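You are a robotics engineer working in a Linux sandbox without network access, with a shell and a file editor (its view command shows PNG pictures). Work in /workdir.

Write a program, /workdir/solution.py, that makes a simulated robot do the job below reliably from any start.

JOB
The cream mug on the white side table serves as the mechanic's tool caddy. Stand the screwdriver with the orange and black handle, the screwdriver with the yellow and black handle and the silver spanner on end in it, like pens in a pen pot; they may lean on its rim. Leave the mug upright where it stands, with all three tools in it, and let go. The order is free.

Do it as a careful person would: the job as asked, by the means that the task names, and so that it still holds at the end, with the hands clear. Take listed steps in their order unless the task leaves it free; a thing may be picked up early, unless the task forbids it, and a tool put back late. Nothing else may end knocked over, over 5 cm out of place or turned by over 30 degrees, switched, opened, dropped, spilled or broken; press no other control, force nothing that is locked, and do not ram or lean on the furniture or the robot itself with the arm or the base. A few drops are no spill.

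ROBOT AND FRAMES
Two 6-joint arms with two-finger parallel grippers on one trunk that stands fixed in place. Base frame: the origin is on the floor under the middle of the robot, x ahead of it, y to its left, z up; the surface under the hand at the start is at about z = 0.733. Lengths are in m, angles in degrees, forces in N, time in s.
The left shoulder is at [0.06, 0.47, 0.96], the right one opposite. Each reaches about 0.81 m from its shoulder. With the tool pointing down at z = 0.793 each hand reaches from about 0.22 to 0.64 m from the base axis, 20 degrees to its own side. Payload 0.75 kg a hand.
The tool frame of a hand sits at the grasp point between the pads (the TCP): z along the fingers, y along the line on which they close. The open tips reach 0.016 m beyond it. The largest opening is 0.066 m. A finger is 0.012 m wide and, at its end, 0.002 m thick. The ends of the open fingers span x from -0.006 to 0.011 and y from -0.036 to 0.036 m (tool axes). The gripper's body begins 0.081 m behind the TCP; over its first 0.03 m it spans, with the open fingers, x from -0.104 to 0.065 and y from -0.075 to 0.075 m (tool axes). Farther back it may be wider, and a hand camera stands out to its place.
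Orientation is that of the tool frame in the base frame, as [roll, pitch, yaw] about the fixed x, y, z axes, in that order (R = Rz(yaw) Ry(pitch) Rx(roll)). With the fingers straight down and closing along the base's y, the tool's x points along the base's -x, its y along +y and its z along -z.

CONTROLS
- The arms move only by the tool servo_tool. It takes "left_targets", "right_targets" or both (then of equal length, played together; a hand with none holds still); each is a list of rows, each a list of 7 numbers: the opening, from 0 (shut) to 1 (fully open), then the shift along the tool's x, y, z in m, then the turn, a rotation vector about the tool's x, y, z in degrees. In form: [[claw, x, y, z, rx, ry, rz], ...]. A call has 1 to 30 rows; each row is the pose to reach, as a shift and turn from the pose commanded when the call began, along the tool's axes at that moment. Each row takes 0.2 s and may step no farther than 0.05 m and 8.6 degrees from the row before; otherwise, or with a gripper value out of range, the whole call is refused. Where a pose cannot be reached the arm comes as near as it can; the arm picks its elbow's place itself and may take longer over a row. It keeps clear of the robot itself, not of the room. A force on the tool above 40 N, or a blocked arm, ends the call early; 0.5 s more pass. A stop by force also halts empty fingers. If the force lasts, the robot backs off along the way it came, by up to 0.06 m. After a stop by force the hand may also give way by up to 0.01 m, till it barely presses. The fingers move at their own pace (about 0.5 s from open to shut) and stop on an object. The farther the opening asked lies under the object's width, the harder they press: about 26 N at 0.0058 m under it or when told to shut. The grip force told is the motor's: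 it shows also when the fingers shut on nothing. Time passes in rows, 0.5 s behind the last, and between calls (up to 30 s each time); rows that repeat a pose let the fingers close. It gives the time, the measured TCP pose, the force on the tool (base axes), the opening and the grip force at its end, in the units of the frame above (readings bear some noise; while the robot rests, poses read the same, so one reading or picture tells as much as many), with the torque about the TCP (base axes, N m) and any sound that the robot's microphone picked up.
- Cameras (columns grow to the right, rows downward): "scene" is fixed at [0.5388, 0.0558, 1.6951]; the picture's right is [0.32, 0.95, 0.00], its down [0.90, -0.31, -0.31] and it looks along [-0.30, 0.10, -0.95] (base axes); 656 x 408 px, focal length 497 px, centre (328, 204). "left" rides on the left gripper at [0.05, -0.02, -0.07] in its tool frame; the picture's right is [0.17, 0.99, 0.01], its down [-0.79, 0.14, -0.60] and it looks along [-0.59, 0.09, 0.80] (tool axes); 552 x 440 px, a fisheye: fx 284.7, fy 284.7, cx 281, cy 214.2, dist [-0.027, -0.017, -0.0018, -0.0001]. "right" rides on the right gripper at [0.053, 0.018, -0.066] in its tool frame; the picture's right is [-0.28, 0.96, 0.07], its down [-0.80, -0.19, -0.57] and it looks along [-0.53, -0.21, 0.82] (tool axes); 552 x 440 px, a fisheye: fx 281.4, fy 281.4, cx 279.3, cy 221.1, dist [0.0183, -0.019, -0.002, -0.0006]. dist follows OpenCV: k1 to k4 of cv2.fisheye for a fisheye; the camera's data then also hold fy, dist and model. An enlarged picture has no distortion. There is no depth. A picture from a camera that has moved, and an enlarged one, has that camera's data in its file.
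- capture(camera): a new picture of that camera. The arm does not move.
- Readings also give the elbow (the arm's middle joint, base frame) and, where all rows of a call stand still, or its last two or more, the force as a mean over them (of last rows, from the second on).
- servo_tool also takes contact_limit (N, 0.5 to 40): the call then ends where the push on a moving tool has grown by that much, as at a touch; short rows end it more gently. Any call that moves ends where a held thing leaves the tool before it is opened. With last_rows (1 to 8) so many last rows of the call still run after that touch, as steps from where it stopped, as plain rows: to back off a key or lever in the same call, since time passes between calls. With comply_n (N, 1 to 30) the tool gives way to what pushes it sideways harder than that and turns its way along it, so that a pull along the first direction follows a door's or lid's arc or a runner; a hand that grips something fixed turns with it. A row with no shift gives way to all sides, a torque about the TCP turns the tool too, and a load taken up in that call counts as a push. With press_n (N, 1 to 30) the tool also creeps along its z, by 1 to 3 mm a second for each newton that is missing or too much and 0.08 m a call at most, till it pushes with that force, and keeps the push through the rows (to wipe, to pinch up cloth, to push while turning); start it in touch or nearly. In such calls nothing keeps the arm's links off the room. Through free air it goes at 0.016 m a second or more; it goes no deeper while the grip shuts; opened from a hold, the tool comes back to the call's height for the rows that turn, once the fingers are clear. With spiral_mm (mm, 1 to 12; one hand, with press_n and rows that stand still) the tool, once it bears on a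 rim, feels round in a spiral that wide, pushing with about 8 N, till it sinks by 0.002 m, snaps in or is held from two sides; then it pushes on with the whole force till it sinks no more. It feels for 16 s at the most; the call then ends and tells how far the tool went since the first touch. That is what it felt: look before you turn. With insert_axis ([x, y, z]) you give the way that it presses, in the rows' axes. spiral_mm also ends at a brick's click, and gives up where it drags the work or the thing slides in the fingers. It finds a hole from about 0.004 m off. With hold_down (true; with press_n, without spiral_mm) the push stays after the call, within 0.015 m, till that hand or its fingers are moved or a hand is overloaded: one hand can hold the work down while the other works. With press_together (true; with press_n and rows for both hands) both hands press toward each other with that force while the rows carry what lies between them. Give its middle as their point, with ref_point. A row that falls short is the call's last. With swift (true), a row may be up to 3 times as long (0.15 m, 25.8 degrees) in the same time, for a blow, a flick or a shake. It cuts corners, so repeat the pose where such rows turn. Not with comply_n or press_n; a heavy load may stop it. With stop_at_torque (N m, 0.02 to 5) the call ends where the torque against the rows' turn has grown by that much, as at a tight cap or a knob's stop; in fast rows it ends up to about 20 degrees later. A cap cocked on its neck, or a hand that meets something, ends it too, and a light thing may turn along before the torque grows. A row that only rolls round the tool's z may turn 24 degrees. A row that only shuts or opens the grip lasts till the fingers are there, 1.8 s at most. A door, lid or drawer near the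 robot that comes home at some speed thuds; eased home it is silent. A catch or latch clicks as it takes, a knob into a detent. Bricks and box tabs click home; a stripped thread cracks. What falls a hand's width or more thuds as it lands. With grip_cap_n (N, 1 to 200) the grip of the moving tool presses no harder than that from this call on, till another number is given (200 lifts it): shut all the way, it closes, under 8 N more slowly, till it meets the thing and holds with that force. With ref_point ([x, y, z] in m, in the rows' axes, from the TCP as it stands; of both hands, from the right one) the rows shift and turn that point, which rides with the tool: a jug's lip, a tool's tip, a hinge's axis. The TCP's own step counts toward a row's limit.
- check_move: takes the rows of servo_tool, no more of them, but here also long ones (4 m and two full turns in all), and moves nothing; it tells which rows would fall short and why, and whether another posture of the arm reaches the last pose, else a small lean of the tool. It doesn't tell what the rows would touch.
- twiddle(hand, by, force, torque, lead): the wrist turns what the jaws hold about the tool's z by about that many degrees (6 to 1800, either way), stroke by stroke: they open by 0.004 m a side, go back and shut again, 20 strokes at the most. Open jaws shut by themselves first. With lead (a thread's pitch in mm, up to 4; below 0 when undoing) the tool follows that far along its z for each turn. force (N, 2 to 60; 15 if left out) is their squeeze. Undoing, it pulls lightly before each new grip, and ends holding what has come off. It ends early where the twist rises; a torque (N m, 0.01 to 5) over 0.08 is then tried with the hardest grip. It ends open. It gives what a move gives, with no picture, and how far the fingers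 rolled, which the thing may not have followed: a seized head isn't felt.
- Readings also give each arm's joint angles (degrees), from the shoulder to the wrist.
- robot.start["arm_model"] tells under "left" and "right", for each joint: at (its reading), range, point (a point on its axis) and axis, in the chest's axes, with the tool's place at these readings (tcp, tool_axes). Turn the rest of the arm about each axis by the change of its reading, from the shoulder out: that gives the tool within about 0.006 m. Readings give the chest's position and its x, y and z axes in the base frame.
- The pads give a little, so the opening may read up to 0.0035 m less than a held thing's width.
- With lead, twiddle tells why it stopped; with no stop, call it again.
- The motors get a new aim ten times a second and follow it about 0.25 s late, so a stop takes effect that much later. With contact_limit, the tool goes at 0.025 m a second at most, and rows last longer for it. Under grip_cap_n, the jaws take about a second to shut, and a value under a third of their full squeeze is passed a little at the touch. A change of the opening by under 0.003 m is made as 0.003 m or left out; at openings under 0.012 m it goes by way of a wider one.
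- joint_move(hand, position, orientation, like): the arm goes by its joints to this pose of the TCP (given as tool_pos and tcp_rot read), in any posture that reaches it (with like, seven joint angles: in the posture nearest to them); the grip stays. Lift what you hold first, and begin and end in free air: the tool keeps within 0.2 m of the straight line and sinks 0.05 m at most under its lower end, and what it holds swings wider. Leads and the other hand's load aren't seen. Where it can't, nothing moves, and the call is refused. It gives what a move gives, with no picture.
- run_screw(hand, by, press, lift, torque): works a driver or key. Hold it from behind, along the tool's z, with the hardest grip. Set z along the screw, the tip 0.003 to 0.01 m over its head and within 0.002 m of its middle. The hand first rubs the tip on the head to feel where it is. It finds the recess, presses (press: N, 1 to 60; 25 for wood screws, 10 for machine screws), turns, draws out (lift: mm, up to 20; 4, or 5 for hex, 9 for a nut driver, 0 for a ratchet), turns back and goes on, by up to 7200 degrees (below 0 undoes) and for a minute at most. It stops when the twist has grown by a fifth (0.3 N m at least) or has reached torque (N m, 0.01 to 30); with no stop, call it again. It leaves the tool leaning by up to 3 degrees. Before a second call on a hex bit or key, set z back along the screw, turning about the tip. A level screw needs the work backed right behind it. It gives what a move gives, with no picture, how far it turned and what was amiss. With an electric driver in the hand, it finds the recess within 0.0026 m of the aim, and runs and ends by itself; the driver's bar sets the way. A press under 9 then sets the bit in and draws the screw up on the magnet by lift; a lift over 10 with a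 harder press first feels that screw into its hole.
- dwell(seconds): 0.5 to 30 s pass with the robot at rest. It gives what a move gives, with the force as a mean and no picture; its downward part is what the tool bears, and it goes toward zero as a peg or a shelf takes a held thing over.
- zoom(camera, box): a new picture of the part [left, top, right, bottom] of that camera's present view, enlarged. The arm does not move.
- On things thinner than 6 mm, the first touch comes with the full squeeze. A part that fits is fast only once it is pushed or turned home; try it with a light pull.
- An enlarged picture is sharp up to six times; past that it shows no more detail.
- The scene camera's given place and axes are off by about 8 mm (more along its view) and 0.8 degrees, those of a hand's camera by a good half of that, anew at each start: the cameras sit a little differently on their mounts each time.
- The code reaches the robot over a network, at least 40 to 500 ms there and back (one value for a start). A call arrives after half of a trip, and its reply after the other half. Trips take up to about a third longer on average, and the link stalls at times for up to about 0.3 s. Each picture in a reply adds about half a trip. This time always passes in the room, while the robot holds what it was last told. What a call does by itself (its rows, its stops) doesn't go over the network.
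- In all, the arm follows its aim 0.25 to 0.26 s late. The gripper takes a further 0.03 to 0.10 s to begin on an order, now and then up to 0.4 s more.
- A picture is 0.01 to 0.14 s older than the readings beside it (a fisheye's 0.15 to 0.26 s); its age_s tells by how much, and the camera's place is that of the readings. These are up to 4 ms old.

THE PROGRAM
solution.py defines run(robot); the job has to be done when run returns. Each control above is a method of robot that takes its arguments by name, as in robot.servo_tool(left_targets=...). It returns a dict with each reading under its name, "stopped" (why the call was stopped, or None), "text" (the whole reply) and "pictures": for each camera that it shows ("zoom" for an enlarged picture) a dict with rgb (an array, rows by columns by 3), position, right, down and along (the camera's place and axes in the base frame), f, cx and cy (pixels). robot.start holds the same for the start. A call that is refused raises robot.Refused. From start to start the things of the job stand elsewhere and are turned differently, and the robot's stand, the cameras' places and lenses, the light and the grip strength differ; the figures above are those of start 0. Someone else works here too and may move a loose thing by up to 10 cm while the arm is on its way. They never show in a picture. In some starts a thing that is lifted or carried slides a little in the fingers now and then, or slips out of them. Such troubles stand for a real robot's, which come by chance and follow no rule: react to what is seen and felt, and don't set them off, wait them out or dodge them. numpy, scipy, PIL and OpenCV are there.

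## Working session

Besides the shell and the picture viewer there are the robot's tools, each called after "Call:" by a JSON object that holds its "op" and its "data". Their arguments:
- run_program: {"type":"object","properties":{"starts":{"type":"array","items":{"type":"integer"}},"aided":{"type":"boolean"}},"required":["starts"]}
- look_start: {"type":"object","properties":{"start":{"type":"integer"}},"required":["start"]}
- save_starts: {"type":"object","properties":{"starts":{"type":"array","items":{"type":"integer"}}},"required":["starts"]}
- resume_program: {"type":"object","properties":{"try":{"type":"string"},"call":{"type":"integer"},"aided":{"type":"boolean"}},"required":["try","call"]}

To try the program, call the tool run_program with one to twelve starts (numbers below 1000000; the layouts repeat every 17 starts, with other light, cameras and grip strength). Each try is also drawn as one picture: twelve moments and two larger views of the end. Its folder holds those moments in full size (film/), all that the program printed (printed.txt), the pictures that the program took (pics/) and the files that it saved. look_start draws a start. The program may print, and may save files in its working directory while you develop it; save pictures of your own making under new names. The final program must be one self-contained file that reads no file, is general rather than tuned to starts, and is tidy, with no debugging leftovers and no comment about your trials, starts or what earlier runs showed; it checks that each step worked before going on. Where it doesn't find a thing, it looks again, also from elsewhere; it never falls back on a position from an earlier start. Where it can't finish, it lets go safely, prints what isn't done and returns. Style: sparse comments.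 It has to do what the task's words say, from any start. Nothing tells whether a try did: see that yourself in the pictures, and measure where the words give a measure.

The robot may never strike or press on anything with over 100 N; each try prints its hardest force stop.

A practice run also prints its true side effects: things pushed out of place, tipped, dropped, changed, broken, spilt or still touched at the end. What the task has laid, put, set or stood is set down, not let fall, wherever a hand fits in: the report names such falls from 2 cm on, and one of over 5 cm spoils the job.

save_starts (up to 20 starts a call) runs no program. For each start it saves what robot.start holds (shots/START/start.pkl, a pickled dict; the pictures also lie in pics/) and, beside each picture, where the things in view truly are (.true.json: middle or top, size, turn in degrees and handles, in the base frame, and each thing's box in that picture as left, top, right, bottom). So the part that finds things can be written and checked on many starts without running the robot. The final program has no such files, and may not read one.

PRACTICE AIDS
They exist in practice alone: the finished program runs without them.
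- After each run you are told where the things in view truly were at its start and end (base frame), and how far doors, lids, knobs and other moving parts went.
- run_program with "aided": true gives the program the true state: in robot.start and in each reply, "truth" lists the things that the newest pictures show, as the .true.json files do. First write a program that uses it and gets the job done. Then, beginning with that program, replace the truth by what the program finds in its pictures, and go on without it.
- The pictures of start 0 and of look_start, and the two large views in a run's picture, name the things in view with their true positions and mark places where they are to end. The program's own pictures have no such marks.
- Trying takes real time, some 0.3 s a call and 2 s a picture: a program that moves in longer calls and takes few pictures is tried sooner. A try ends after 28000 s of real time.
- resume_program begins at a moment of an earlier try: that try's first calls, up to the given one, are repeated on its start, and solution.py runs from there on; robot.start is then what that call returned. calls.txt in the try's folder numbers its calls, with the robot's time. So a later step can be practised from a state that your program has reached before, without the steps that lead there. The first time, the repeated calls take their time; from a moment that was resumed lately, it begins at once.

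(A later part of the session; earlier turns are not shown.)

Call:
{"op": "run_program", "data": {"starts": [0,1,2,3,5,6,7,10,11,12,13,14], "aided": true}}

```text
start 0: the program ran to its end; ended at 332 s after 209 calls; force stops 0; side effects: none; picture: runs/007_start0/film.png
truly, at the start (base frame, m): cross screwdriver middle [0.399, -0.02, 0.749], turned -167.0 degrees; rod pot top [0.405, 0.3, 0.74], turned 152.0 degrees; cross screwdriver middle [0.506, 0.2, 0.749], turned 164.0 degrees; spanner middle [0.319, 0.448, 0.737], turned 143.0 degrees; mug middle [0.389, 0.308, 0.781], turned 152.0 degrees
truly, at the end (base frame, m): cross screwdriver middle [0.432, 0.292, 0.826], turned 151.0 degrees; rod pot top [0.41, 0.303, 0.74], turned 152.0 degrees; cross screwdriver middle [0.357, 0.14, 0.749], turned 162.0 degrees; spanner middle [0.4, 0.284, 0.813], turned -129.0 degrees; mug middle [0.394, 0.312, 0.781], turned 152.0 degrees
Setback: the spanner is not where it was
Setback: -6 is not a number from 0 to 440
Setback: -40 is not a number from 0 to 440
Setback: stopped in row 8 (left hand): the held thing left the tool; the commanded pose is now the measured one

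start 1: the program ran to its end; ended at 244 s after 121 calls; force stops 0; side effects: none; picture: runs/007_start1/film.png
truly, at the start (base frame, m): cross screwdriver middle [0.371, -0.106, 0.747], turned -81.0 degrees; rod pot top [0.573, 0.155, 0.739], turned -100.0 degrees; cross screwdriver middle [0.462, -0.047, 0.747], turned 84.0 degrees; spanner middle [0.452, 0.319, 0.735], turned -53.0 degrees; mug middle [0.57, 0.137, 0.779], turned -100.0 degrees
truly, at the end (base frame, m): cross screwdriver middle [0.582, 0.17, 0.829], turned -132.0 degrees; rod pot top [0.573, 0.155, 0.739], turned -100.0 degrees; cross screwdriver middle [0.544, 0.165, 0.83], turned -65.0 degrees; spanner middle [0.583, 0.136, 0.811], turned -70.0 degrees

start 2: the program ran to its end; ended at 439 s after 272 calls; force stops 0; side effects: spanner is still touched; picture: runs/007_start2/film.png
truly, at the start (base frame, m): cross screwdriver middle [0.277, 0.099, 0.741], turned -14.0 degrees; rod pot top [0.27, 0.273, 0.732], turned -141.0 degrees; cross screwdriver middle [0.52, 0.021, 0.741], turned 93.0 degrees; spanner middle [0.488, 0.36, 0.729], turned 23.0 degrees; mug middle [0.256, 0.261, 0.773], turned -141.0 degrees
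truly, at the end (base frame, m): cross screwdriver middle [0.277, 0.099, 0.741], turned -14.0 degrees; rod pot top [0.27, 0.273, 0.732], turned -141.0 degrees; cross screwdriver middle [0.52, 0.021, 0.741], turned 93.0 degrees; spanner middle [0.249, 0.262, 0.867], turned -158.0 degrees; mug middle [0.256, 0.261, 0.773], turned -141.0 degrees
Setback: -21 is not a number from 0 to 440
Setback: -36 is not a number from 0 to 440
Setback: -22 is not a number from 0 to 440
Setback: -69 is not a number from 0 to 440
Setback: -12 is not a number from 0 to 440
Setback: -61 is not a number from 0 to 440
Setback: -46 is not a number from 0 to 440
Setback: -54 is not a number from 0 to 440
Setback: -71 is not a number from 0 to 440

start 3: the program ran to its end; ended at 386 s after 238 calls; force stops 0; side effects: spanner is still touched; picture: runs/007_start3/film.png
truly, at the start (base frame, m): cross screwdriver middle [0.278, -0.031, 0.754], turned -162.0 degrees; rod pot top [0.368, 0.247, 0.746], turned 177.0 degrees; cross screwdriver middle [0.452, -0.088, 0.754], turned -66.0 degrees; spanner middle [0.503, 0.198, 0.743], turned 135.0 degrees; mug middle [0.35, 0.248, 0.786], turned 177.0 degrees
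truly, at the end (base frame, m): cross screwdriver middle [0.278, -0.031, 0.754], turned -162.0 degrees; rod pot top [0.368, 0.247, 0.746], turned 177.0 degrees; cross screwdriver middle [0.452, -0.088, 0.754], turned -66.0 degrees; spanner middle [0.368, 0.219, 0.876], turned -104.0 degrees; mug middle [0.35, 0.248, 0.786], turned 177.0 degrees
Setback: the fingers did not get round the spanner
Setback: -71 is not a number from 0 to 552
Setback: -3 is not a number from 0 to 552
Setback: -3 is not a number from 0 to 552
Setback: -26 is not a number from 0 to 552
Setback: -11 is not a number from 0 to 552
Setback: -8 is not a number from 0 to 552
Setback: -24 is not a number from 0 to 552

start 5: the program ran to its end; ended at 323 s after 197 calls; force stops 0; side effects: none; picture: runs/007_start5/film.png
truly, at the start (base frame, m): cross screwdriver middle [0.458, 0.028, 0.741], turned -25.0 degrees; rod pot top [0.373, 0.181, 0.733], turned -12.0 degrees; cross screwdriver middle [0.51, -0.072, 0.741], turned 4.0 degrees; spanner middle [0.404, 0.383, 0.729], turned -77.0 degrees; mug middle [0.391, 0.177, 0.773], turned -12.0 degrees
truly, at the end (base frame, m): cross screwdriver middle [0.354, 0.175, 0.83], turned -137.0 degrees; rod pot top [0.342, 0.162, 0.733], turned -12.0 degrees; cross screwdriver middle [0.322, 0.153, 0.824], turned -17.0 degrees; spanner middle [0.357, 0.177, 0.806], turned 45.0 degrees
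Setback: stopped in row 27 (left hand): the held thing left the tool; the commanded pose is now the measured one
Setback: the spanner is not where it was
Setback: -29 is not a number from 0 to 440
Setback: stopped in row 1 (left hand): the held thing left the tool; the commanded pose is now the measured one

start 6: the program ran to its end; ended at 250 s after 132 calls; force stops 0; side effects: none; picture: runs/007_start6/film.png
truly, at the start (base frame, m): cross screwdriver middle [0.25, -0.127, 0.749], turned 175.0 degrees; rod pot top [0.366, 0.015, 0.74], turned -4.0 degrees; cross screwdriver middle [0.468, -0.353, 0.749], turned 83.0 degrees; spanner middle [0.594, 0.06, 0.737], turned 124.0 degrees; mug middle [0.384, 0.014, 0.781], turned -4.0 degrees
truly, at the end (base frame, m): cross screwdriver middle [0.25, -0.127, 0.749], turned 175.0 degrees; rod pot top [0.364, 0.016, 0.74], turned -3.0 degrees; cross screwdriver middle [0.468, -0.353, 0.749], turned 83.0 degrees; spanner middle [0.409, 0.123, 0.737], turned -132.0 degrees; mug middle [0.382, 0.015, 0.781], turned -3.0 degrees
Setback: -51 is not a number from 0 to 440
Setback: -14 is not a number from 0 to 440
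Setback: -76 is not a number from 0 to 440
Setback: stopped in row 6 (left hand): the held thing left the tool; the commanded pose is now the measured one
Setback: the spanner is not where it was
Setback: the spanner is not where it was
Setback: the spanner is not where it was
Setback: the spanner is not where it was
Setback: the spanner is not where it was

start 7: the program ran to its end; ended at 280 s after 189 calls; force stops 0; side effects: none; picture: runs/007_start7/film.png
truly, at the start (base frame, m): cross screwdriver middle [0.225, 0.154, 0.742], turned 83.0 degrees; rod pot top [0.427, 0.211, 0.734], turned -57.0 degrees; cross screwdriver middle [0.518, -0.014, 0.742], turned -50.0 degrees; spanner middle [0.485, 0.348, 0.731], turned -130.0 degrees; mug middle [0.436, 0.196, 0.774], turned -57.0 degrees
truly, at the end (base frame, m): cross screwdriver middle [0.418, 0.195, 0.824], turned 72.0 degrees; rod pot top [0.426, 0.211, 0.734], turned -57.0 degrees; cross screwdriver middle [0.409, 0.217, 0.825], turned 10.0 degrees; spanner middle [0.448, 0.216, 0.807], turned 27.0 degrees
Setback: -36 is not a number from 0 to 440
Setback: the fingers did not get round the yellow screwdriver

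start 10: the program ran to its end; ended at 435 s after 261 calls; force stops 0; side effects: spanner is still touched; picture: runs/007_start10/film.png
truly, at the start (base frame, m): cross screwdriver middle [0.297, 0.096, 0.742], turned -55.0 degrees; rod pot top [0.309, 0.283, 0.734], turned 180.0 degrees; cross screwdriver middle [0.509, 0.047, 0.742], turned 157.0 degrees; spanner middle [0.325, 0.439, 0.731], turned -12.0 degrees; mug middle [0.291, 0.284, 0.774], turned 180.0 degrees
truly, at the end (base frame, m): cross screwdriver middle [0.297, 0.096, 0.742], turned -55.0 degrees; cross screwdriver middle [0.509, 0.047, 0.742], turned 157.0 degrees; spanner middle [0.298, 0.274, 0.868], turned -159.0 degrees; mug middle [0.291, 0.284, 0.774], turned 180.0 degrees
Setback: -39 is not a number from 0 to 440
Setback: -78 is not a number from 0 to 440
Setback: -50 is not a number from 0 to 440
Setback: -42 is not a number from 0 to 440
Setback: -100 is not a number from 0 to 440
Setback: -55 is not a number from 0 to 440
Setback: -44 is not a number from 0 to 440
Setback: -53 is not a number from 0 to 440

start 11: the program ran to its end; ended at 225 s after 121 calls; force stops 6, the hardest at 48 N; side effects: the hand isn't clear of spanner; picture: runs/007_start11/film.png
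truly, at the start (base frame, m): cross screwdriver middle [0.417, -0.072, 0.745], turned 82.0 degrees; rod pot top [0.423, 0.27, 0.737], turned 144.0 degrees; cross screwdriver middle [0.517, -0.065, 0.745], turned -96.0 degrees; spanner middle [0.591, 0.462, 0.734], turned 175.0 degrees; mug middle [0.408, 0.28, 0.777], turned 144.0 degrees
truly, at the end (base frame, m): cross screwdriver middle [0.417, -0.072, 0.745], turned 82.0 degrees; rod pot top [0.429, 0.28, 0.737], turned 153.0 degrees; cross screwdriver middle [0.517, -0.065, 0.745], turned -96.0 degrees; spanner middle [0.413, 0.171, 0.734], turned -160.0 degrees; mug middle [0.413, 0.288, 0.777], turned 153.0 degrees
Setback: the spanner is not where it was
Setback: the fingers did not get round the spanner
Setback: -3 is not a number from 0 to 440
Setback: stopped in row 2 (left hand): the force on the tool passed its limit at 40 N (the readings are from after the stop); the commanded pose is now the measured one
Setback: stopped in row 2 (left hand): the force on the tool passed its limit at 48 N (the readings are from after the stop); the commanded pose is now the measured one
Setback: the fingers did not get round the spanner
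Setback: stopped in row 2 (left hand): the force on the tool passed its limit at 42 N (the readings are from after the stop); the commanded pose is now the measured one
Setback: stopped in row 2 (left hand): the force on the tool passed its limit at 44 N (the readings are from after the stop); the commanded pose is now the measured one
Setback: stopped in row 2 (left hand): the force on the tool passed its limit at 40 N (the readings are from after the stop); the commanded pose is now the measured one

start 12: the program ran to its end; ended at 402 s after 211 calls; force stops 0; side effects: spanner is still touched; spanner does not stay where it was left; picture: runs/007_start12/film.png
truly, at the start (base frame, m): cross screwdriver middle [0.288, 0.026, 0.75], turned 113.0 degrees; rod pot top [0.492, 0.148, 0.742], turned -100.0 degrees; cross screwdriver middle [0.537, -0.01, 0.75], turned 179.0 degrees; spanner middle [0.504, 0.251, 0.738], turned -14.0 degrees; mug middle [0.489, 0.13, 0.782], turned -100.0 degrees
truly, at the end (base frame, m): cross screwdriver middle [0.288, 0.026, 0.75], turned 113.0 degrees; rod pot top [0.492, 0.148, 0.742], turned -100.0 degrees; cross screwdriver middle [0.537, -0.01, 0.75], turned 179.0 degrees; spanner middle [0.516, 0.148, 0.872], turned 7.0 degrees; mug middle [0.489, 0.13, 0.782], turned -100.0 degrees
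Setback: the fingers did not get round the spanner
Setback: the fingers did not get round the spanner
Setback: the fingers did not get round the spanner
Setback: -32 is not a number from 0 to 440
Setback: -50 is not a number from 0 to 440
Setback: -71 is not a number from 0 to 440
Setback: -67 is not a number from 0 to 440
Setback: -91 is not a number from 0 to 440

start 13: the program ran to its end; ended at 303 s after 177 calls; force stops 1, the hardest at 40 N; side effects: the hand isn't clear of screwdriver; picture: runs/007_start13/film.png
truly, at the start (base frame, m): cross screwdriver middle [0.266, -0.005, 0.756], turned 170.0 degrees; rod pot top [0.24, 0.229, 0.748], turned 29.0 degrees; cross screwdriver middle [0.546, 0.031, 0.756], turned 41.0 degrees; spanner middle [0.528, 0.366, 0.745], turned -43.0 degrees; mug middle [0.255, 0.237, 0.788], turned 29.0 degrees
truly, at the end (base frame, m): cross screwdriver middle [0.266, -0.005, 0.756], turned 170.0 degrees; cross screwdriver middle [0.546, 0.031, 0.756], turned 41.0 degrees; spanner middle [0.254, 0.213, 0.821], turned -51.0 degrees; mug middle [0.255, 0.238, 0.788], turned 29.0 degrees
Setback: stopped in row 5 (left hand): the held thing left the tool; the commanded pose is now the measured one
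Setback: -27 is not a number from 0 to 440
Setback: stopped in row 5 (left hand): the held thing left the tool; the commanded pose is now the measured one
Setback: -26 is not a number from 0 to 440
Setback: the fingers did not get round the yellow screwdriver
Setback: the fingers did not get round the yellow screwdriver
Setback: the fingers did not get round the yellow screwdriver
Setback: the fingers did not get round the yellow screwdriver

start 14: the program ran to its end; ended at 280 s after 152 calls; force stops 0; side effects: spanner is still touched; picture: runs/007_start14/film.png
truly, at the start (base frame, m): cross screwdriver middle [0.349, -0.056, 0.755], turned -88.0 degrees; rod pot top [0.338, 0.249, 0.747], turned 137.0 degrees; cross screwdriver middle [0.539, -0.004, 0.755], turned 41.0 degrees; spanner middle [0.518, 0.192, 0.744], turned 151.0 degrees; mug middle [0.325, 0.261, 0.787], turned 137.0 degrees
truly, at the end (base frame, m): cross screwdriver middle [0.349, -0.056, 0.755], turned -88.0 degrees; rod pot top [0.338, 0.249, 0.747], turned 137.0 degrees; cross screwdriver middle [0.539, -0.004, 0.755], turned 41.0 degrees; spanner middle [0.328, 0.23, 0.881], turned -119.0 degrees; mug middle [0.325, 0.261, 0.787], turned 137.0 degrees
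Setback: the fingers did not get round the spanner
Setback: the fingers did not get round the spanner
Setback: the fingers did not get round the spanner
Setback: stopped in row 1 (left hand): the held thing left the tool; the commanded pose is now the measured one
Setback: stopped in row 4 (left hand): the held thing left the tool; the commanded pose is now the measured one
Setback: the spanner is not where it was
Setback: -67 is not a number from 0 to 440
Setback: -59 is not a number from 0 to 440
```

```bash
cd /workdir; tail -qn1 runs/007*/log.txt | tr '\n' ' '; echo; grep -h -B2 "SETBACK the fingers did not" runs/007_start{3,12,13,14,7}/log.txt | grep -v "SETB\|^--" | cut -c1-150 | head -26; echo; grep -h -A1 "press moved" runs/007_start{1,7}/log.txt | grep -v "^--\|pic" | cut -c1-110 | head -44
```

```text
 332.3 real 785  241.9 real 529  434.5 real 972  224.8 real 472  401.5 real 841  302.4 real 608  278.5 real 545  437.9 real 961  385.8 real 841  322.8 real 704  249.3 real 543  280.1 real 625 
  51.6   line left [524.8 215.3 739.5] err [ 5.4  2.  17.4] q [-24  49  72 -13  56  86] F [-4.3, 7.6, 30.0] w 0.0374
  53.6   press moved [-1.5  0.2  0.6] F [10.7, -0.5, 7.4] z 757.5
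  23.8   line left [450.2 266.  739.4] err [ 1.  -1.5 10.8] q [-30  33 109  10  25 153] F [-13.1, 4.2, 31.6] w 0.0354
  25.9   press moved [-0.9  0.5  0.8] F [-0.5, -2.8, 8.4] z 751.0
  97.5   line left [477.9 279.3 741. ] err [ 4.   1.3 11.3] q [-22  45  83  -7  61 149] F [7.2, -0.4, 23.1] w 0.0354
  99.7   press moved [ 0.  -0.2  0.2] F [12.8, -3.7, 10.5] z 752.5
 125.5   line left [478.6 278.3 745.2] err [ 0.8 -0.3  7.4] q [-22  45  83  -7  61 148] F [5.0, 0.0, 18.7] w 0.0346
 127.7   press moved [-0.2  0.2  0.1] F [9.5, -2.1, 9.9] z 752.7
 212.9   line left [319.6 -19.9 749.1] err [ 1.3 -2.3  8. ] q [-60  53  65  -8  58 144] F [-9.5, 18.8, 15.0] w 0.0554
 215.0   press moved [ 0.1 -0.2 -0.1] F [-3.9, 7.6, 9.8] z 757.0
 242.2   line left [319.6 -19.6 748.6] err [ 1.9 -2.   8.4] q [-60  53  66  -8  57 144] F [-13.6, 26.0, 14.1] w 0.0554
 244.3   press moved [ 0.2 -0.4  0. ] F [-11.8, 23.2, 10.3] z 757.0
 271.3   line left [319.5 -19.9 748.8] err [ 1.6 -2.9  8.3] q [-60  53  65  -8  57 145] F [-13.5, 25.2, 11.9] w 0.0554
 273.4   press moved [ 0.  -0.2 -0.1] F [-4.8, 10.3, 8.8] z 757.0
 300.4   line left [320.3 -19.8 748.9] err [ 2.1 -2.3  8.5] q [-60  53  65  -8  57 145] F [-13.7, 24.9, 13.7] w 0.0554
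 302.4   press moved [ 0.  -0.2 -0.1] F [-9.4, 17.3, 9.2] z 757.3
  18.6   line left [495.2 211.3 747.7] err [2.2 0.2 9.5] q [-31  44  82   0  49  -2] F [-5.4, 4.1, 20.7] w 0.0357
  20.9   press moved [-0.2  0.   0.1] F [0.8, 1.1, 11.7] z 757.3
  43.6   line left [492.9 212.3 750.2] err [1.2 1.1 7. ] q [-31  44  83   0  49  -2] F [-22.8, 16.1, 15.0] w 0.0357
  46.0   press moved [ 0.2 -0.6  0.1] F [-15.2, 11.7, 9.5] z 757.3
  68.5   line left [494.  211.1 750.7] err [ 2.8 -0.2  6.5] q [-31  44  83   1  49  -3] F [-23.7, 16.4, 15.2] w 0.0357
  70.8   press moved [ 0.  -0.1  0.1] F [-16.7, 10.9, 10.1] z 757.3
 146.5   line left [228.7 110.8 744.7] err [ 2.8 -1.1  4.3] q [ -57   41   95  -18   61 -125] F [6.7, -4.8, 13.0] w 0.0538
 148.4   press moved [0.  0.1 0. ] F [3.7, -2.2, 9.5] z 749.0

  21.8   press moved [0. 0. 0.] F [5.3, -2.6, 9.6] z 749.0
  25.0   grip (0.0,) 0.0138 z 748.9
  53.0   press moved [  0.5   0.4 -14. ] F [2.0, -0.4, 4.9] z 861.2
  83.6   press moved [0. 0. 0.] F [-8.1, 12.7, 9.1] z 751.6
  86.2   grip (0.0,) 0.0319 z 751.6
 114.7   press moved [ -0.2  -1.2 -11.6] F [2.3, -2.5, 5.3] z 893.1
 150.1   press moved [ 0.5 -0.6 -6.1] F [-1.3, -2.9, 11.0] z 748.0
 152.7   grip (0.0,) 0.0316 z 747.7
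 163.7   press moved [ 0.2  1.  -8.5] F [-0.2, -1.3, 8.6] z 749.0
 166.2   grip (0.055,) 0.0545 z 749.6
 193.2   press moved [ 0.  -0.3 -0.4] F [-2.9, 7.5, 9.1] z 750.2
 196.1   grip (0.0,) 0.0311 z 750.0
 227.1   press moved [  0.3  -1.1 -12.2] F [-9.4, 12.0, 5.5] z 896.1
  16.8   press moved [  0.4   0.  -10.6] F [-14.8, 3.9, 8.0] z 740.0
  19.1   grip (0.0,) 0.0141 z 740.0
  26.9   press moved [  2.3  -0.7 -15. ] F [-15.2, 2.6, 9.6] z 740.3
  28.7   grip (0.036,) 0.036 z 740.8
  48.4   press moved [ 0.1 -0.5 -3.5] F [0.1, -0.7, 10.6] z 744.7
  50.6   grip (0.0,) 0.0147 z 744.4
  80.6   press moved [  0.   -0.6 -15.2] F [-1.6, 2.1, 13.1] z 743.5
  82.8   grip (0.036,) 0.0338 z 743.5
  99.4   press moved [0. 0. 0.] F [2.8, 0.1, 11.8] z 743.8
 101.6   grip (0.0,) 0.0146 z 743.5
 121.7   press moved [ 0.   0.3 -8.7] F [2.1, -2.9, 4.3] z 868.9
 148.4   press moved [0.  0.1 0. ] F [3.7, -2.2, 9.5] z 749.0
 171.2   press moved [ 0.2  0.  -0.2] F [5.7, -3.7, 9.9] z 749.0
 173.4   grip (0.0,) 0.0325 z 747.7
 181.4   press moved [ -0.9   0.6 -12.6] F [0.5, 1.0, 9.1] z 747.0
 183.8   grip (0.055,) 0.0526 z 748.2
 206.4   press moved [ 0.9 -0.9 -0.1] F [-8.9, 14.6, 9.5] z 742.2
 208.4   grip (0.0,) 0.0312 z 741.7
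 226.5   press moved [ 0.7 -0.2 -7.7] F [-10.1, 2.4, 6.3] z 883.0
 249.4   press moved [0. 0. 0.] F [-8.4, 10.0, 8.8] z 748.1
 251.4   grip (0.0,) 0.0326 z 747.3
 271.7   press moved [ 1.  -0.1 -6.4] F [-11.1, 3.2, 5.2] z 882.2
```

```bash
cd /workdir && grep -m1 -B22 -A3 "passed its limit" runs/007_start11/log.txt | grep -v "TRUE\|pic " | cut -c1-160; grep -m1 -B3 -A3 "passed its limit" runs/007_start13/log.txt | cut -c1-160
```

```text
  14.3 SETBACK the spanner is not where it was pick
  17.1   grip (0.055,) 0.0556 z 748.5
  19.2   line left [579.5 468.3 808.5] err [ 0.3 -1.   1.8] q [ 0 37 85 -1 47 11] F [-2.2, 0.9, -9.7] w 0.0552
  19.2 SURVEY
  22.9   travel left [ 40 -30 100   0 100   0] err [-5.6  0.7 -5.4] w 0.0552
  22.9     mug 0.85 [429.3 280.7 733.7]
  22.9     handle 144
  22.9     lying spanne 0.74 [648.5 538.  743.1] -3
  22.9     lying yellow 0.77 [422.3 -67.2 732.1] 81
  22.9     lying orange 0.79 [524.2 -55.2 732. ] -96
  22.9 PICK left spanner s0.055 A pitch 11 roll 0 sw 0
  28.5   travel left [ 8 43 71 -3 55 13] err [4.4 0.2 8.2] w 0.066
  28.5     fit spanne 0.55 moved [ 14.   -7.9 -27.7] hand [ 12.8  -8.6 119. ] tip [-103.6  -15.7  142.4]
  30.5   line left [627.5 531.4 813.4] err [-0.1 -0.3  0.1] q [ 7 46 66 -3 57 15] F [-23.4, -2.4, 1.1] w 0.066
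  32.4   line left [627.5 531.4 748.2] err [ 0.6 -0.3  0.9] q [ 7 53 68 -3 49 16] F [1.0, 1.4, 9.5] w 0.0659
  32.4     fit spanne 0.63 moved [ 5.3 -4.9  5. ] hand [-0.4 -4.6 35.5] tip [-117.9   -7.5   54.3]
  34.6   line left [632.2 526.  744.4] err [-0.3  7.9  3.6] q [ 7 54 66 -4 50 17] F [-28.4, -0.9, 11.7] w 0.0361
  36.0   STOP servo_tool stopped in row 2 (left hand): the force on the tool passed its limit at 40 N (the readings are from after the stop); the commanded pose
  36.0   line left [632.2 526.  734.6] err [ 2.   7.8 13.4] q [ 7 54 65 -3 50 16] F [0.5, -0.1, 3.0] w 0.0358
  38.4   press moved [1.5 0.2 0.4] F [-16.2, -3.0, 10.3] z 748.4
  38.4 SETBACK the fingers did not get round the spanner pick
   3.3   STOP joint_move stopped (right hand): the force on the tool passed its limit at 40 N (the readings are from after the stop); the commanded pose is now 
   3.3 SURVEY
   7.8   travel right [-40 -30 100   0 100   0] err [-1.5  4.1 -1.5] w 0.066
   7.8   pic 0 survey capture scene
```

```bash
cd /workdir && ls && wc -l src/*.py dev/*.py && cat src/a_geom.py src/b_world.py
```

```text
dev
pics
runs
shots
solution.py
src
start0
tmp
  101 src/a_geom.py
  147 src/b_world.py
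  134 src/c_arm.py
  337 src/d_view.py
  139 src/e_plan.py
  194 src/f_job.py
   10 dev/ana.py
   23 dev/common.py
   86 dev/exp1.py
   33 dev/kin0.py
   12 dev/mont.py
   22 dev/show.py
   19 dev/t_hand.py
    9 dev/t_lean.py
   16 dev/t_mug.py
   26 dev/t_plan.py
    9 dev/t_scene.py
   87 dev/vis0.py
   84 dev/wrap.py
 1488 total
"""Stand two screwdrivers and a spanner on end in the mug."""
import itertools
from dataclasses import dataclass

import cv2
import numpy as np
from scipy.spatial.transform import Rotation

X, Y, UP = np.eye(3)
HANDS = ("left", "right")
SIDE = {"left": 1, "right": -1}

UPPER_ARM, FOREARM, HAND = np.array([0.05955, 0.0, 0.3]), 0.3, 0.1997
# Tighter than the joints' range: no stretched elbow and no straight wrist.
Q_MIN = np.radians([-130, -80, 36, -170, 16, -171])
Q_MAX = np.radians([130, 64, 165, 170, 121, 171])
PLATE_FRONT, PLATE_TOP = 0.168, 0.835
TABLE_GUESS = 0.733
FINGER_REACH, FULL_OPENING = 0.016, 0.066

MUG_RADIUS, MUG_INNER, MUG_HEIGHT, MUG_FLOOR = 0.039, 0.035, 0.095, 0.007
MUG_DEPTH = MUG_HEIGHT - MUG_FLOOR


# ---------------------------------------------------------------- geometry

def norm(v):
    return np.linalg.norm(v, axis=-1)


def unit(v):
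    return v / np.maximum(norm(v), 1e-12)[..., None]


def turn(axis, degrees):
    a = np.radians(np.asarray(degrees, float))[..., None, None]
    K = np.cross(np.eye(3), axis)
    return np.eye(3) + np.sin(a) * K + (1 - np.cos(a)) * (K @ K)


def apply(R, v):
    return (R @ v[..., None])[..., 0]


def heading(degrees):
    a = np.radians(degrees)
    return np.stack([np.cos(a), np.sin(a), 0 * a], -1)


def bearing(v):
    return np.degrees(np.arctan2(v[..., 1], v[..., 0]))


def segment_distance(points, a, b):
    t = np.clip((points - a) @ (b - a) / max((b - a) @ (b - a), 1e-12), 0, 1)
    return norm(points - a - t[..., None] * (b - a))


def shoulder(hand):
    return np.array([0.06, 0.47 * SIDE[hand], 0.96])


def forward(hand, q):
    """TCP position, tool axes and elbow for joint angles q (any batch shape)."""
    d = np.degrees(q)
    waist = turn(UP, d[..., 0])
    elbow = shoulder(hand) + waist @ turn(Y, d[..., 1]) @ UPPER_ARM
    fore = waist @ turn(Y, d[..., 1] + d[..., 2])
    R = fore @ turn(UP, d[..., 3]) @ turn(Y, d[..., 4]) @ turn(UP, d[..., 5])
    return elbow + FOREARM * fore[..., 2] + HAND * R[..., 2], R, elbow


def inverse(hand, p, R):
    """Joint angles with the elbow up and the wrist bent forward."""
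    w = p - HAND * R[..., 2] - shoulder(hand)
    upper, crank = norm(UPPER_ARM), np.arctan2(UPPER_ARM[0], UPPER_ARM[2])
    bend = np.arccos(np.clip((norm(w) ** 2 - upper ** 2 - FOREARM ** 2) / (2 * upper * FOREARM), -1, 1))
    waist = np.arctan2(w[..., 1], w[..., 0])
    lift = np.arctan2(norm(w[..., :2]), w[..., 2]) - np.arctan2(FOREARM * np.sin(bend), upper + FOREARM * np.cos(bend))
    fore = turn(UP, np.degrees(waist)) @ turn(Y, np.degrees(lift + bend))
    M = np.swapaxes(fore, -1, -2) @ R
    return np.stack([waist, lift - crank, bend + crank, np.arctan2(M[..., 1, 2], M[..., 0, 2]),
                     np.arccos(np.clip(M[..., 2, 2], -1, 1)), np.arctan2(M[..., 2, 1], -M[..., 2, 0])], -1)


def joint_margin(q):
    return np.degrees(np.minimum(q - Q_MIN, Q_MAX - q).min(-1))


def gripper_balls(hand, opening):
    """Balls (x, y, z, radius) in the tool frame that cover the gripper; the first ten are the fingers."""
    h = opening / 2
    half = [(0.002, h + 0.001, 0.010, 0.006), (0.001, h + 0.003, -0.008, 0.011), (0, h + 0.008, -0.030, 0.018),
            (0.012, h + 0.014, -0.056, 0.019), (-0.012, h + 0.014, -0.056, 0.019),
            (0.009, 0.060, -0.095, 0.023), (-0.009, 0.060, -0.095, 0.023), (0, 0.025, -0.102, 0.034)]
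    balls = [(x, s * y, z, r) for x, y, z, r in half for s in (1, -1)]
    return np.array(balls + [(0.056, -0.015 * SIDE[hand], -0.076, 0.017), (-0.089, 0, -0.121, 0.036),
                             (-0.045, 0, -0.125, 0.024), (0, 0, -0.135, 0.035), (0, 0, -0.17, 0.036),
                             (0, 0, -0.2, 0.04)])


# ---------------------------------------------------------------- the things

@dataclass(frozen=True)
class Kind:
    """A tool's nominal shape; distances run from its upper end (handle's end, spanner's jaw)."""
    length: float
    axis_height: float
    droop: float
    opening: float
    lean: float
    profile: tuple

    def radius(self, s):
        return np.interp(s, *np.transpose(self.profile))


DRIVER = Kind(length=0.204, axis_height=0.0155, droop=3.3, opening=0.055, lean=21,
              profile=((0, 0.008), (0.003, 0.013), (0.008, 0.0163), (0.05, 0.0163), (0.062, 0.0158), (0.072, 0.0142),
                       (0.083, 0.0123), (0.097, 0.0132), (0.102, 0.011), (0.1045, 0.003), (0.204, 0.003)))
SPANNER = Kind(length=0.174, axis_height=0.004, droop=0, opening=0.036, lean=25,
               profile=((0, 0.009), (0.007, 0.013), (0.015, 0.015), (0.023, 0.013), (0.029, 0.0095), (0.045, 0.007),
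                        (0.152, 0.006), (0.158, 0.009), (0.1635, 0.0105), (0.170, 0.008), (0.174, 0.003)))
KINDS = {"spanner": SPANNER, "yellow screwdriver": DRIVER, "orange screwdriver": DRIVER}


@dataclass
class Tool:
    """A tool's upper end and its axes: toward the tip, across, and out of its face. May be a batch."""
    name: str
    end: np.ndarray
    axes: np.ndarray

    @property
    def kind(self):
        return KINDS[self.name]

    @property
    def axis(self):
        return self.axes[..., 0]

    @property
    def tip(self):
        return self.at(self.kind.length)

    def at(self, s):
        return self.end + s * self.axis

    def along(self, s):
        return self.end[..., None, :] + np.asarray(s)[:, None] * self.axis[..., None, :]

    def balls(self, count=17):
        s = np.linspace(0.008, self.kind.length - 0.004, count)
        return self.along(s), self.kind.radius(s)

    def distance(self, points):
        thick = 0.09 if self.kind is DRIVER else 0.02
        return np.minimum(segment_distance(points, self.at(0.012), self.at(thick)) - 0.016,
                          segment_distance(points, self.at(thick), self.tip) - self.kind.radius(0.13))

    def __getitem__(self, i):
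        return Tool(self.name, self.end[i], self.axes[i])

    def seen_from(self, p, R):
        back = np.swapaxes(R, -1, -2)
        return Tool(self.name, apply(back, self.end - p), back @ self.axes)

    def carried_to(self, p, R):
        return Tool(self.name, p + apply(R, self.end), R @ self.axes)

    def varied(self, x, about):
        """Shifted by x[:3] along its own axes, then swung by x[3] and pitched by x[4] degrees."""
        axes = self.axes @ turn(UP, x[..., 3]) @ turn(Y, x[..., 4])
        return Tool(self.name, self.at(about) + apply(self.axes, x[..., :3]) - about * axes[..., 0], axes)


def flat_tool(name, middle, yaw, table):
    kind = KINDS[name]
    axes = turn(UP, yaw) @ turn(Y, kind.droop)
    middle = middle[..., :1] * X + middle[..., 1:2] * Y + (table + kind.axis_height) * UP
    return Tool(name, middle - kind.length / 2 * heading(yaw) - 0.045 * axes[..., 0] * UP, axes)


def leaning_tool(name, foot, rest):
    """The tool with its tip at foot that passes through the point rest, face up."""
    axis = unit(foot - rest)
    across = unit(np.cross(UP, axis))
    return Tool(name, foot - KINDS[name].length * axis, np.stack([axis, across, np.cross(axis, across)], -1))


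class World:
    """Where the table, the mug and the tools are believed to be."""

    def __init__(self):
        self.height = TABLE_GUESS
        self.overview = None
        self.mug = None
        self.mug_handle = None
        self.lying = {}
        self.standing = {}

    def gaps(self, centres, radii, skip=()):
        """Free distance from each ball to the nearest thing."""
        x, z = centres[..., 0], centres[..., 2]
        gap = np.ones(x.shape)
        if "robot" not in skip:
            gap = np.hypot(np.maximum(x - PLATE_FRONT, 0), np.maximum(z - PLATE_TOP, 0))
            for hand in HANDS:
                gap = np.minimum(gap, segment_distance(centres, shoulder(hand), shoulder(hand) - 0.12 * UP) - 0.075)
        if "table" not in skip:
            gap = np.minimum(gap, z - self.height)
        if self.mug is not None and "mug" not in skip:
            out = norm(centres[..., :2] - self.mug[:2]) - MUG_RADIUS
            gap = np.minimum(gap, np.hypot(np.maximum(out, 0), np.maximum(z - self.mug[2] - MUG_HEIGHT, 0)))
            if self.mug_handle is None:
                gap = np.minimum(gap, np.hypot(out - 0.01, z - self.mug[2] - 0.055) - 0.03)
            else:
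                gap = np.minimum(gap, norm(centres - self.mug - 0.049 * self.mug_handle - 0.055 * UP) - 0.03)
        for name, tool in {**self.lying, **self.standing}.items():
            if name not in skip:
                gap = np.minimum(gap, tool.distance(centres))
        return gap - radii

    def room_for(self, places):
        """Free distance round a tool laid at each of these places; 0 where bare table isn't seen all round."""
        name = places.name
        room = self.gaps(*places.balls(7), skip=(name, "table")).min(-1)
        spine = places.along(np.linspace(-0.04, places.kind.length + 0.04, 8))
        ground = np.concatenate([spine + side * places.axes[:, None, :, 1] for side in (-0.05, 0, 0.05)], 1)
        bare = self.overview.colour_at("table", ground, 0.006) > 0.4
        known = self.gaps(ground, 0, skip=("table", "robot")) < 0.03
        return room * (bare | known).all(1)

    def clearance(self, hand, q, opening, held=None, skip=(), on_table=False):
        """Least free distance of the arm, and of what it holds, for each row of joint angles."""
        p, R, elbow = forward(hand, q)
        balls = gripper_balls(hand, opening)
        if held is not None:
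            balls = np.vstack([balls, np.column_stack(held.balls())])
        wrist = p - HAND * R[..., 2]
        forearm = wrist[..., None, :] + np.linspace(0.2, 1, 5)[:, None] * (elbow - wrist)[..., None, :]
        centres = np.concatenate([p[..., None, :] + balls[:, :3] @ np.swapaxes(R, -1, -2), forearm], -2)
        radii = np.r_[balls[:, 3], [0.04] * 5]
        fingers = self.gaps(centres[..., :10, :], radii[:10], (*skip, "table") if on_table else skip)
        return np.minimum(fingers.min(-1), self.gaps(centres[..., 10:, :], radii[10:], skip).min(-1))
```

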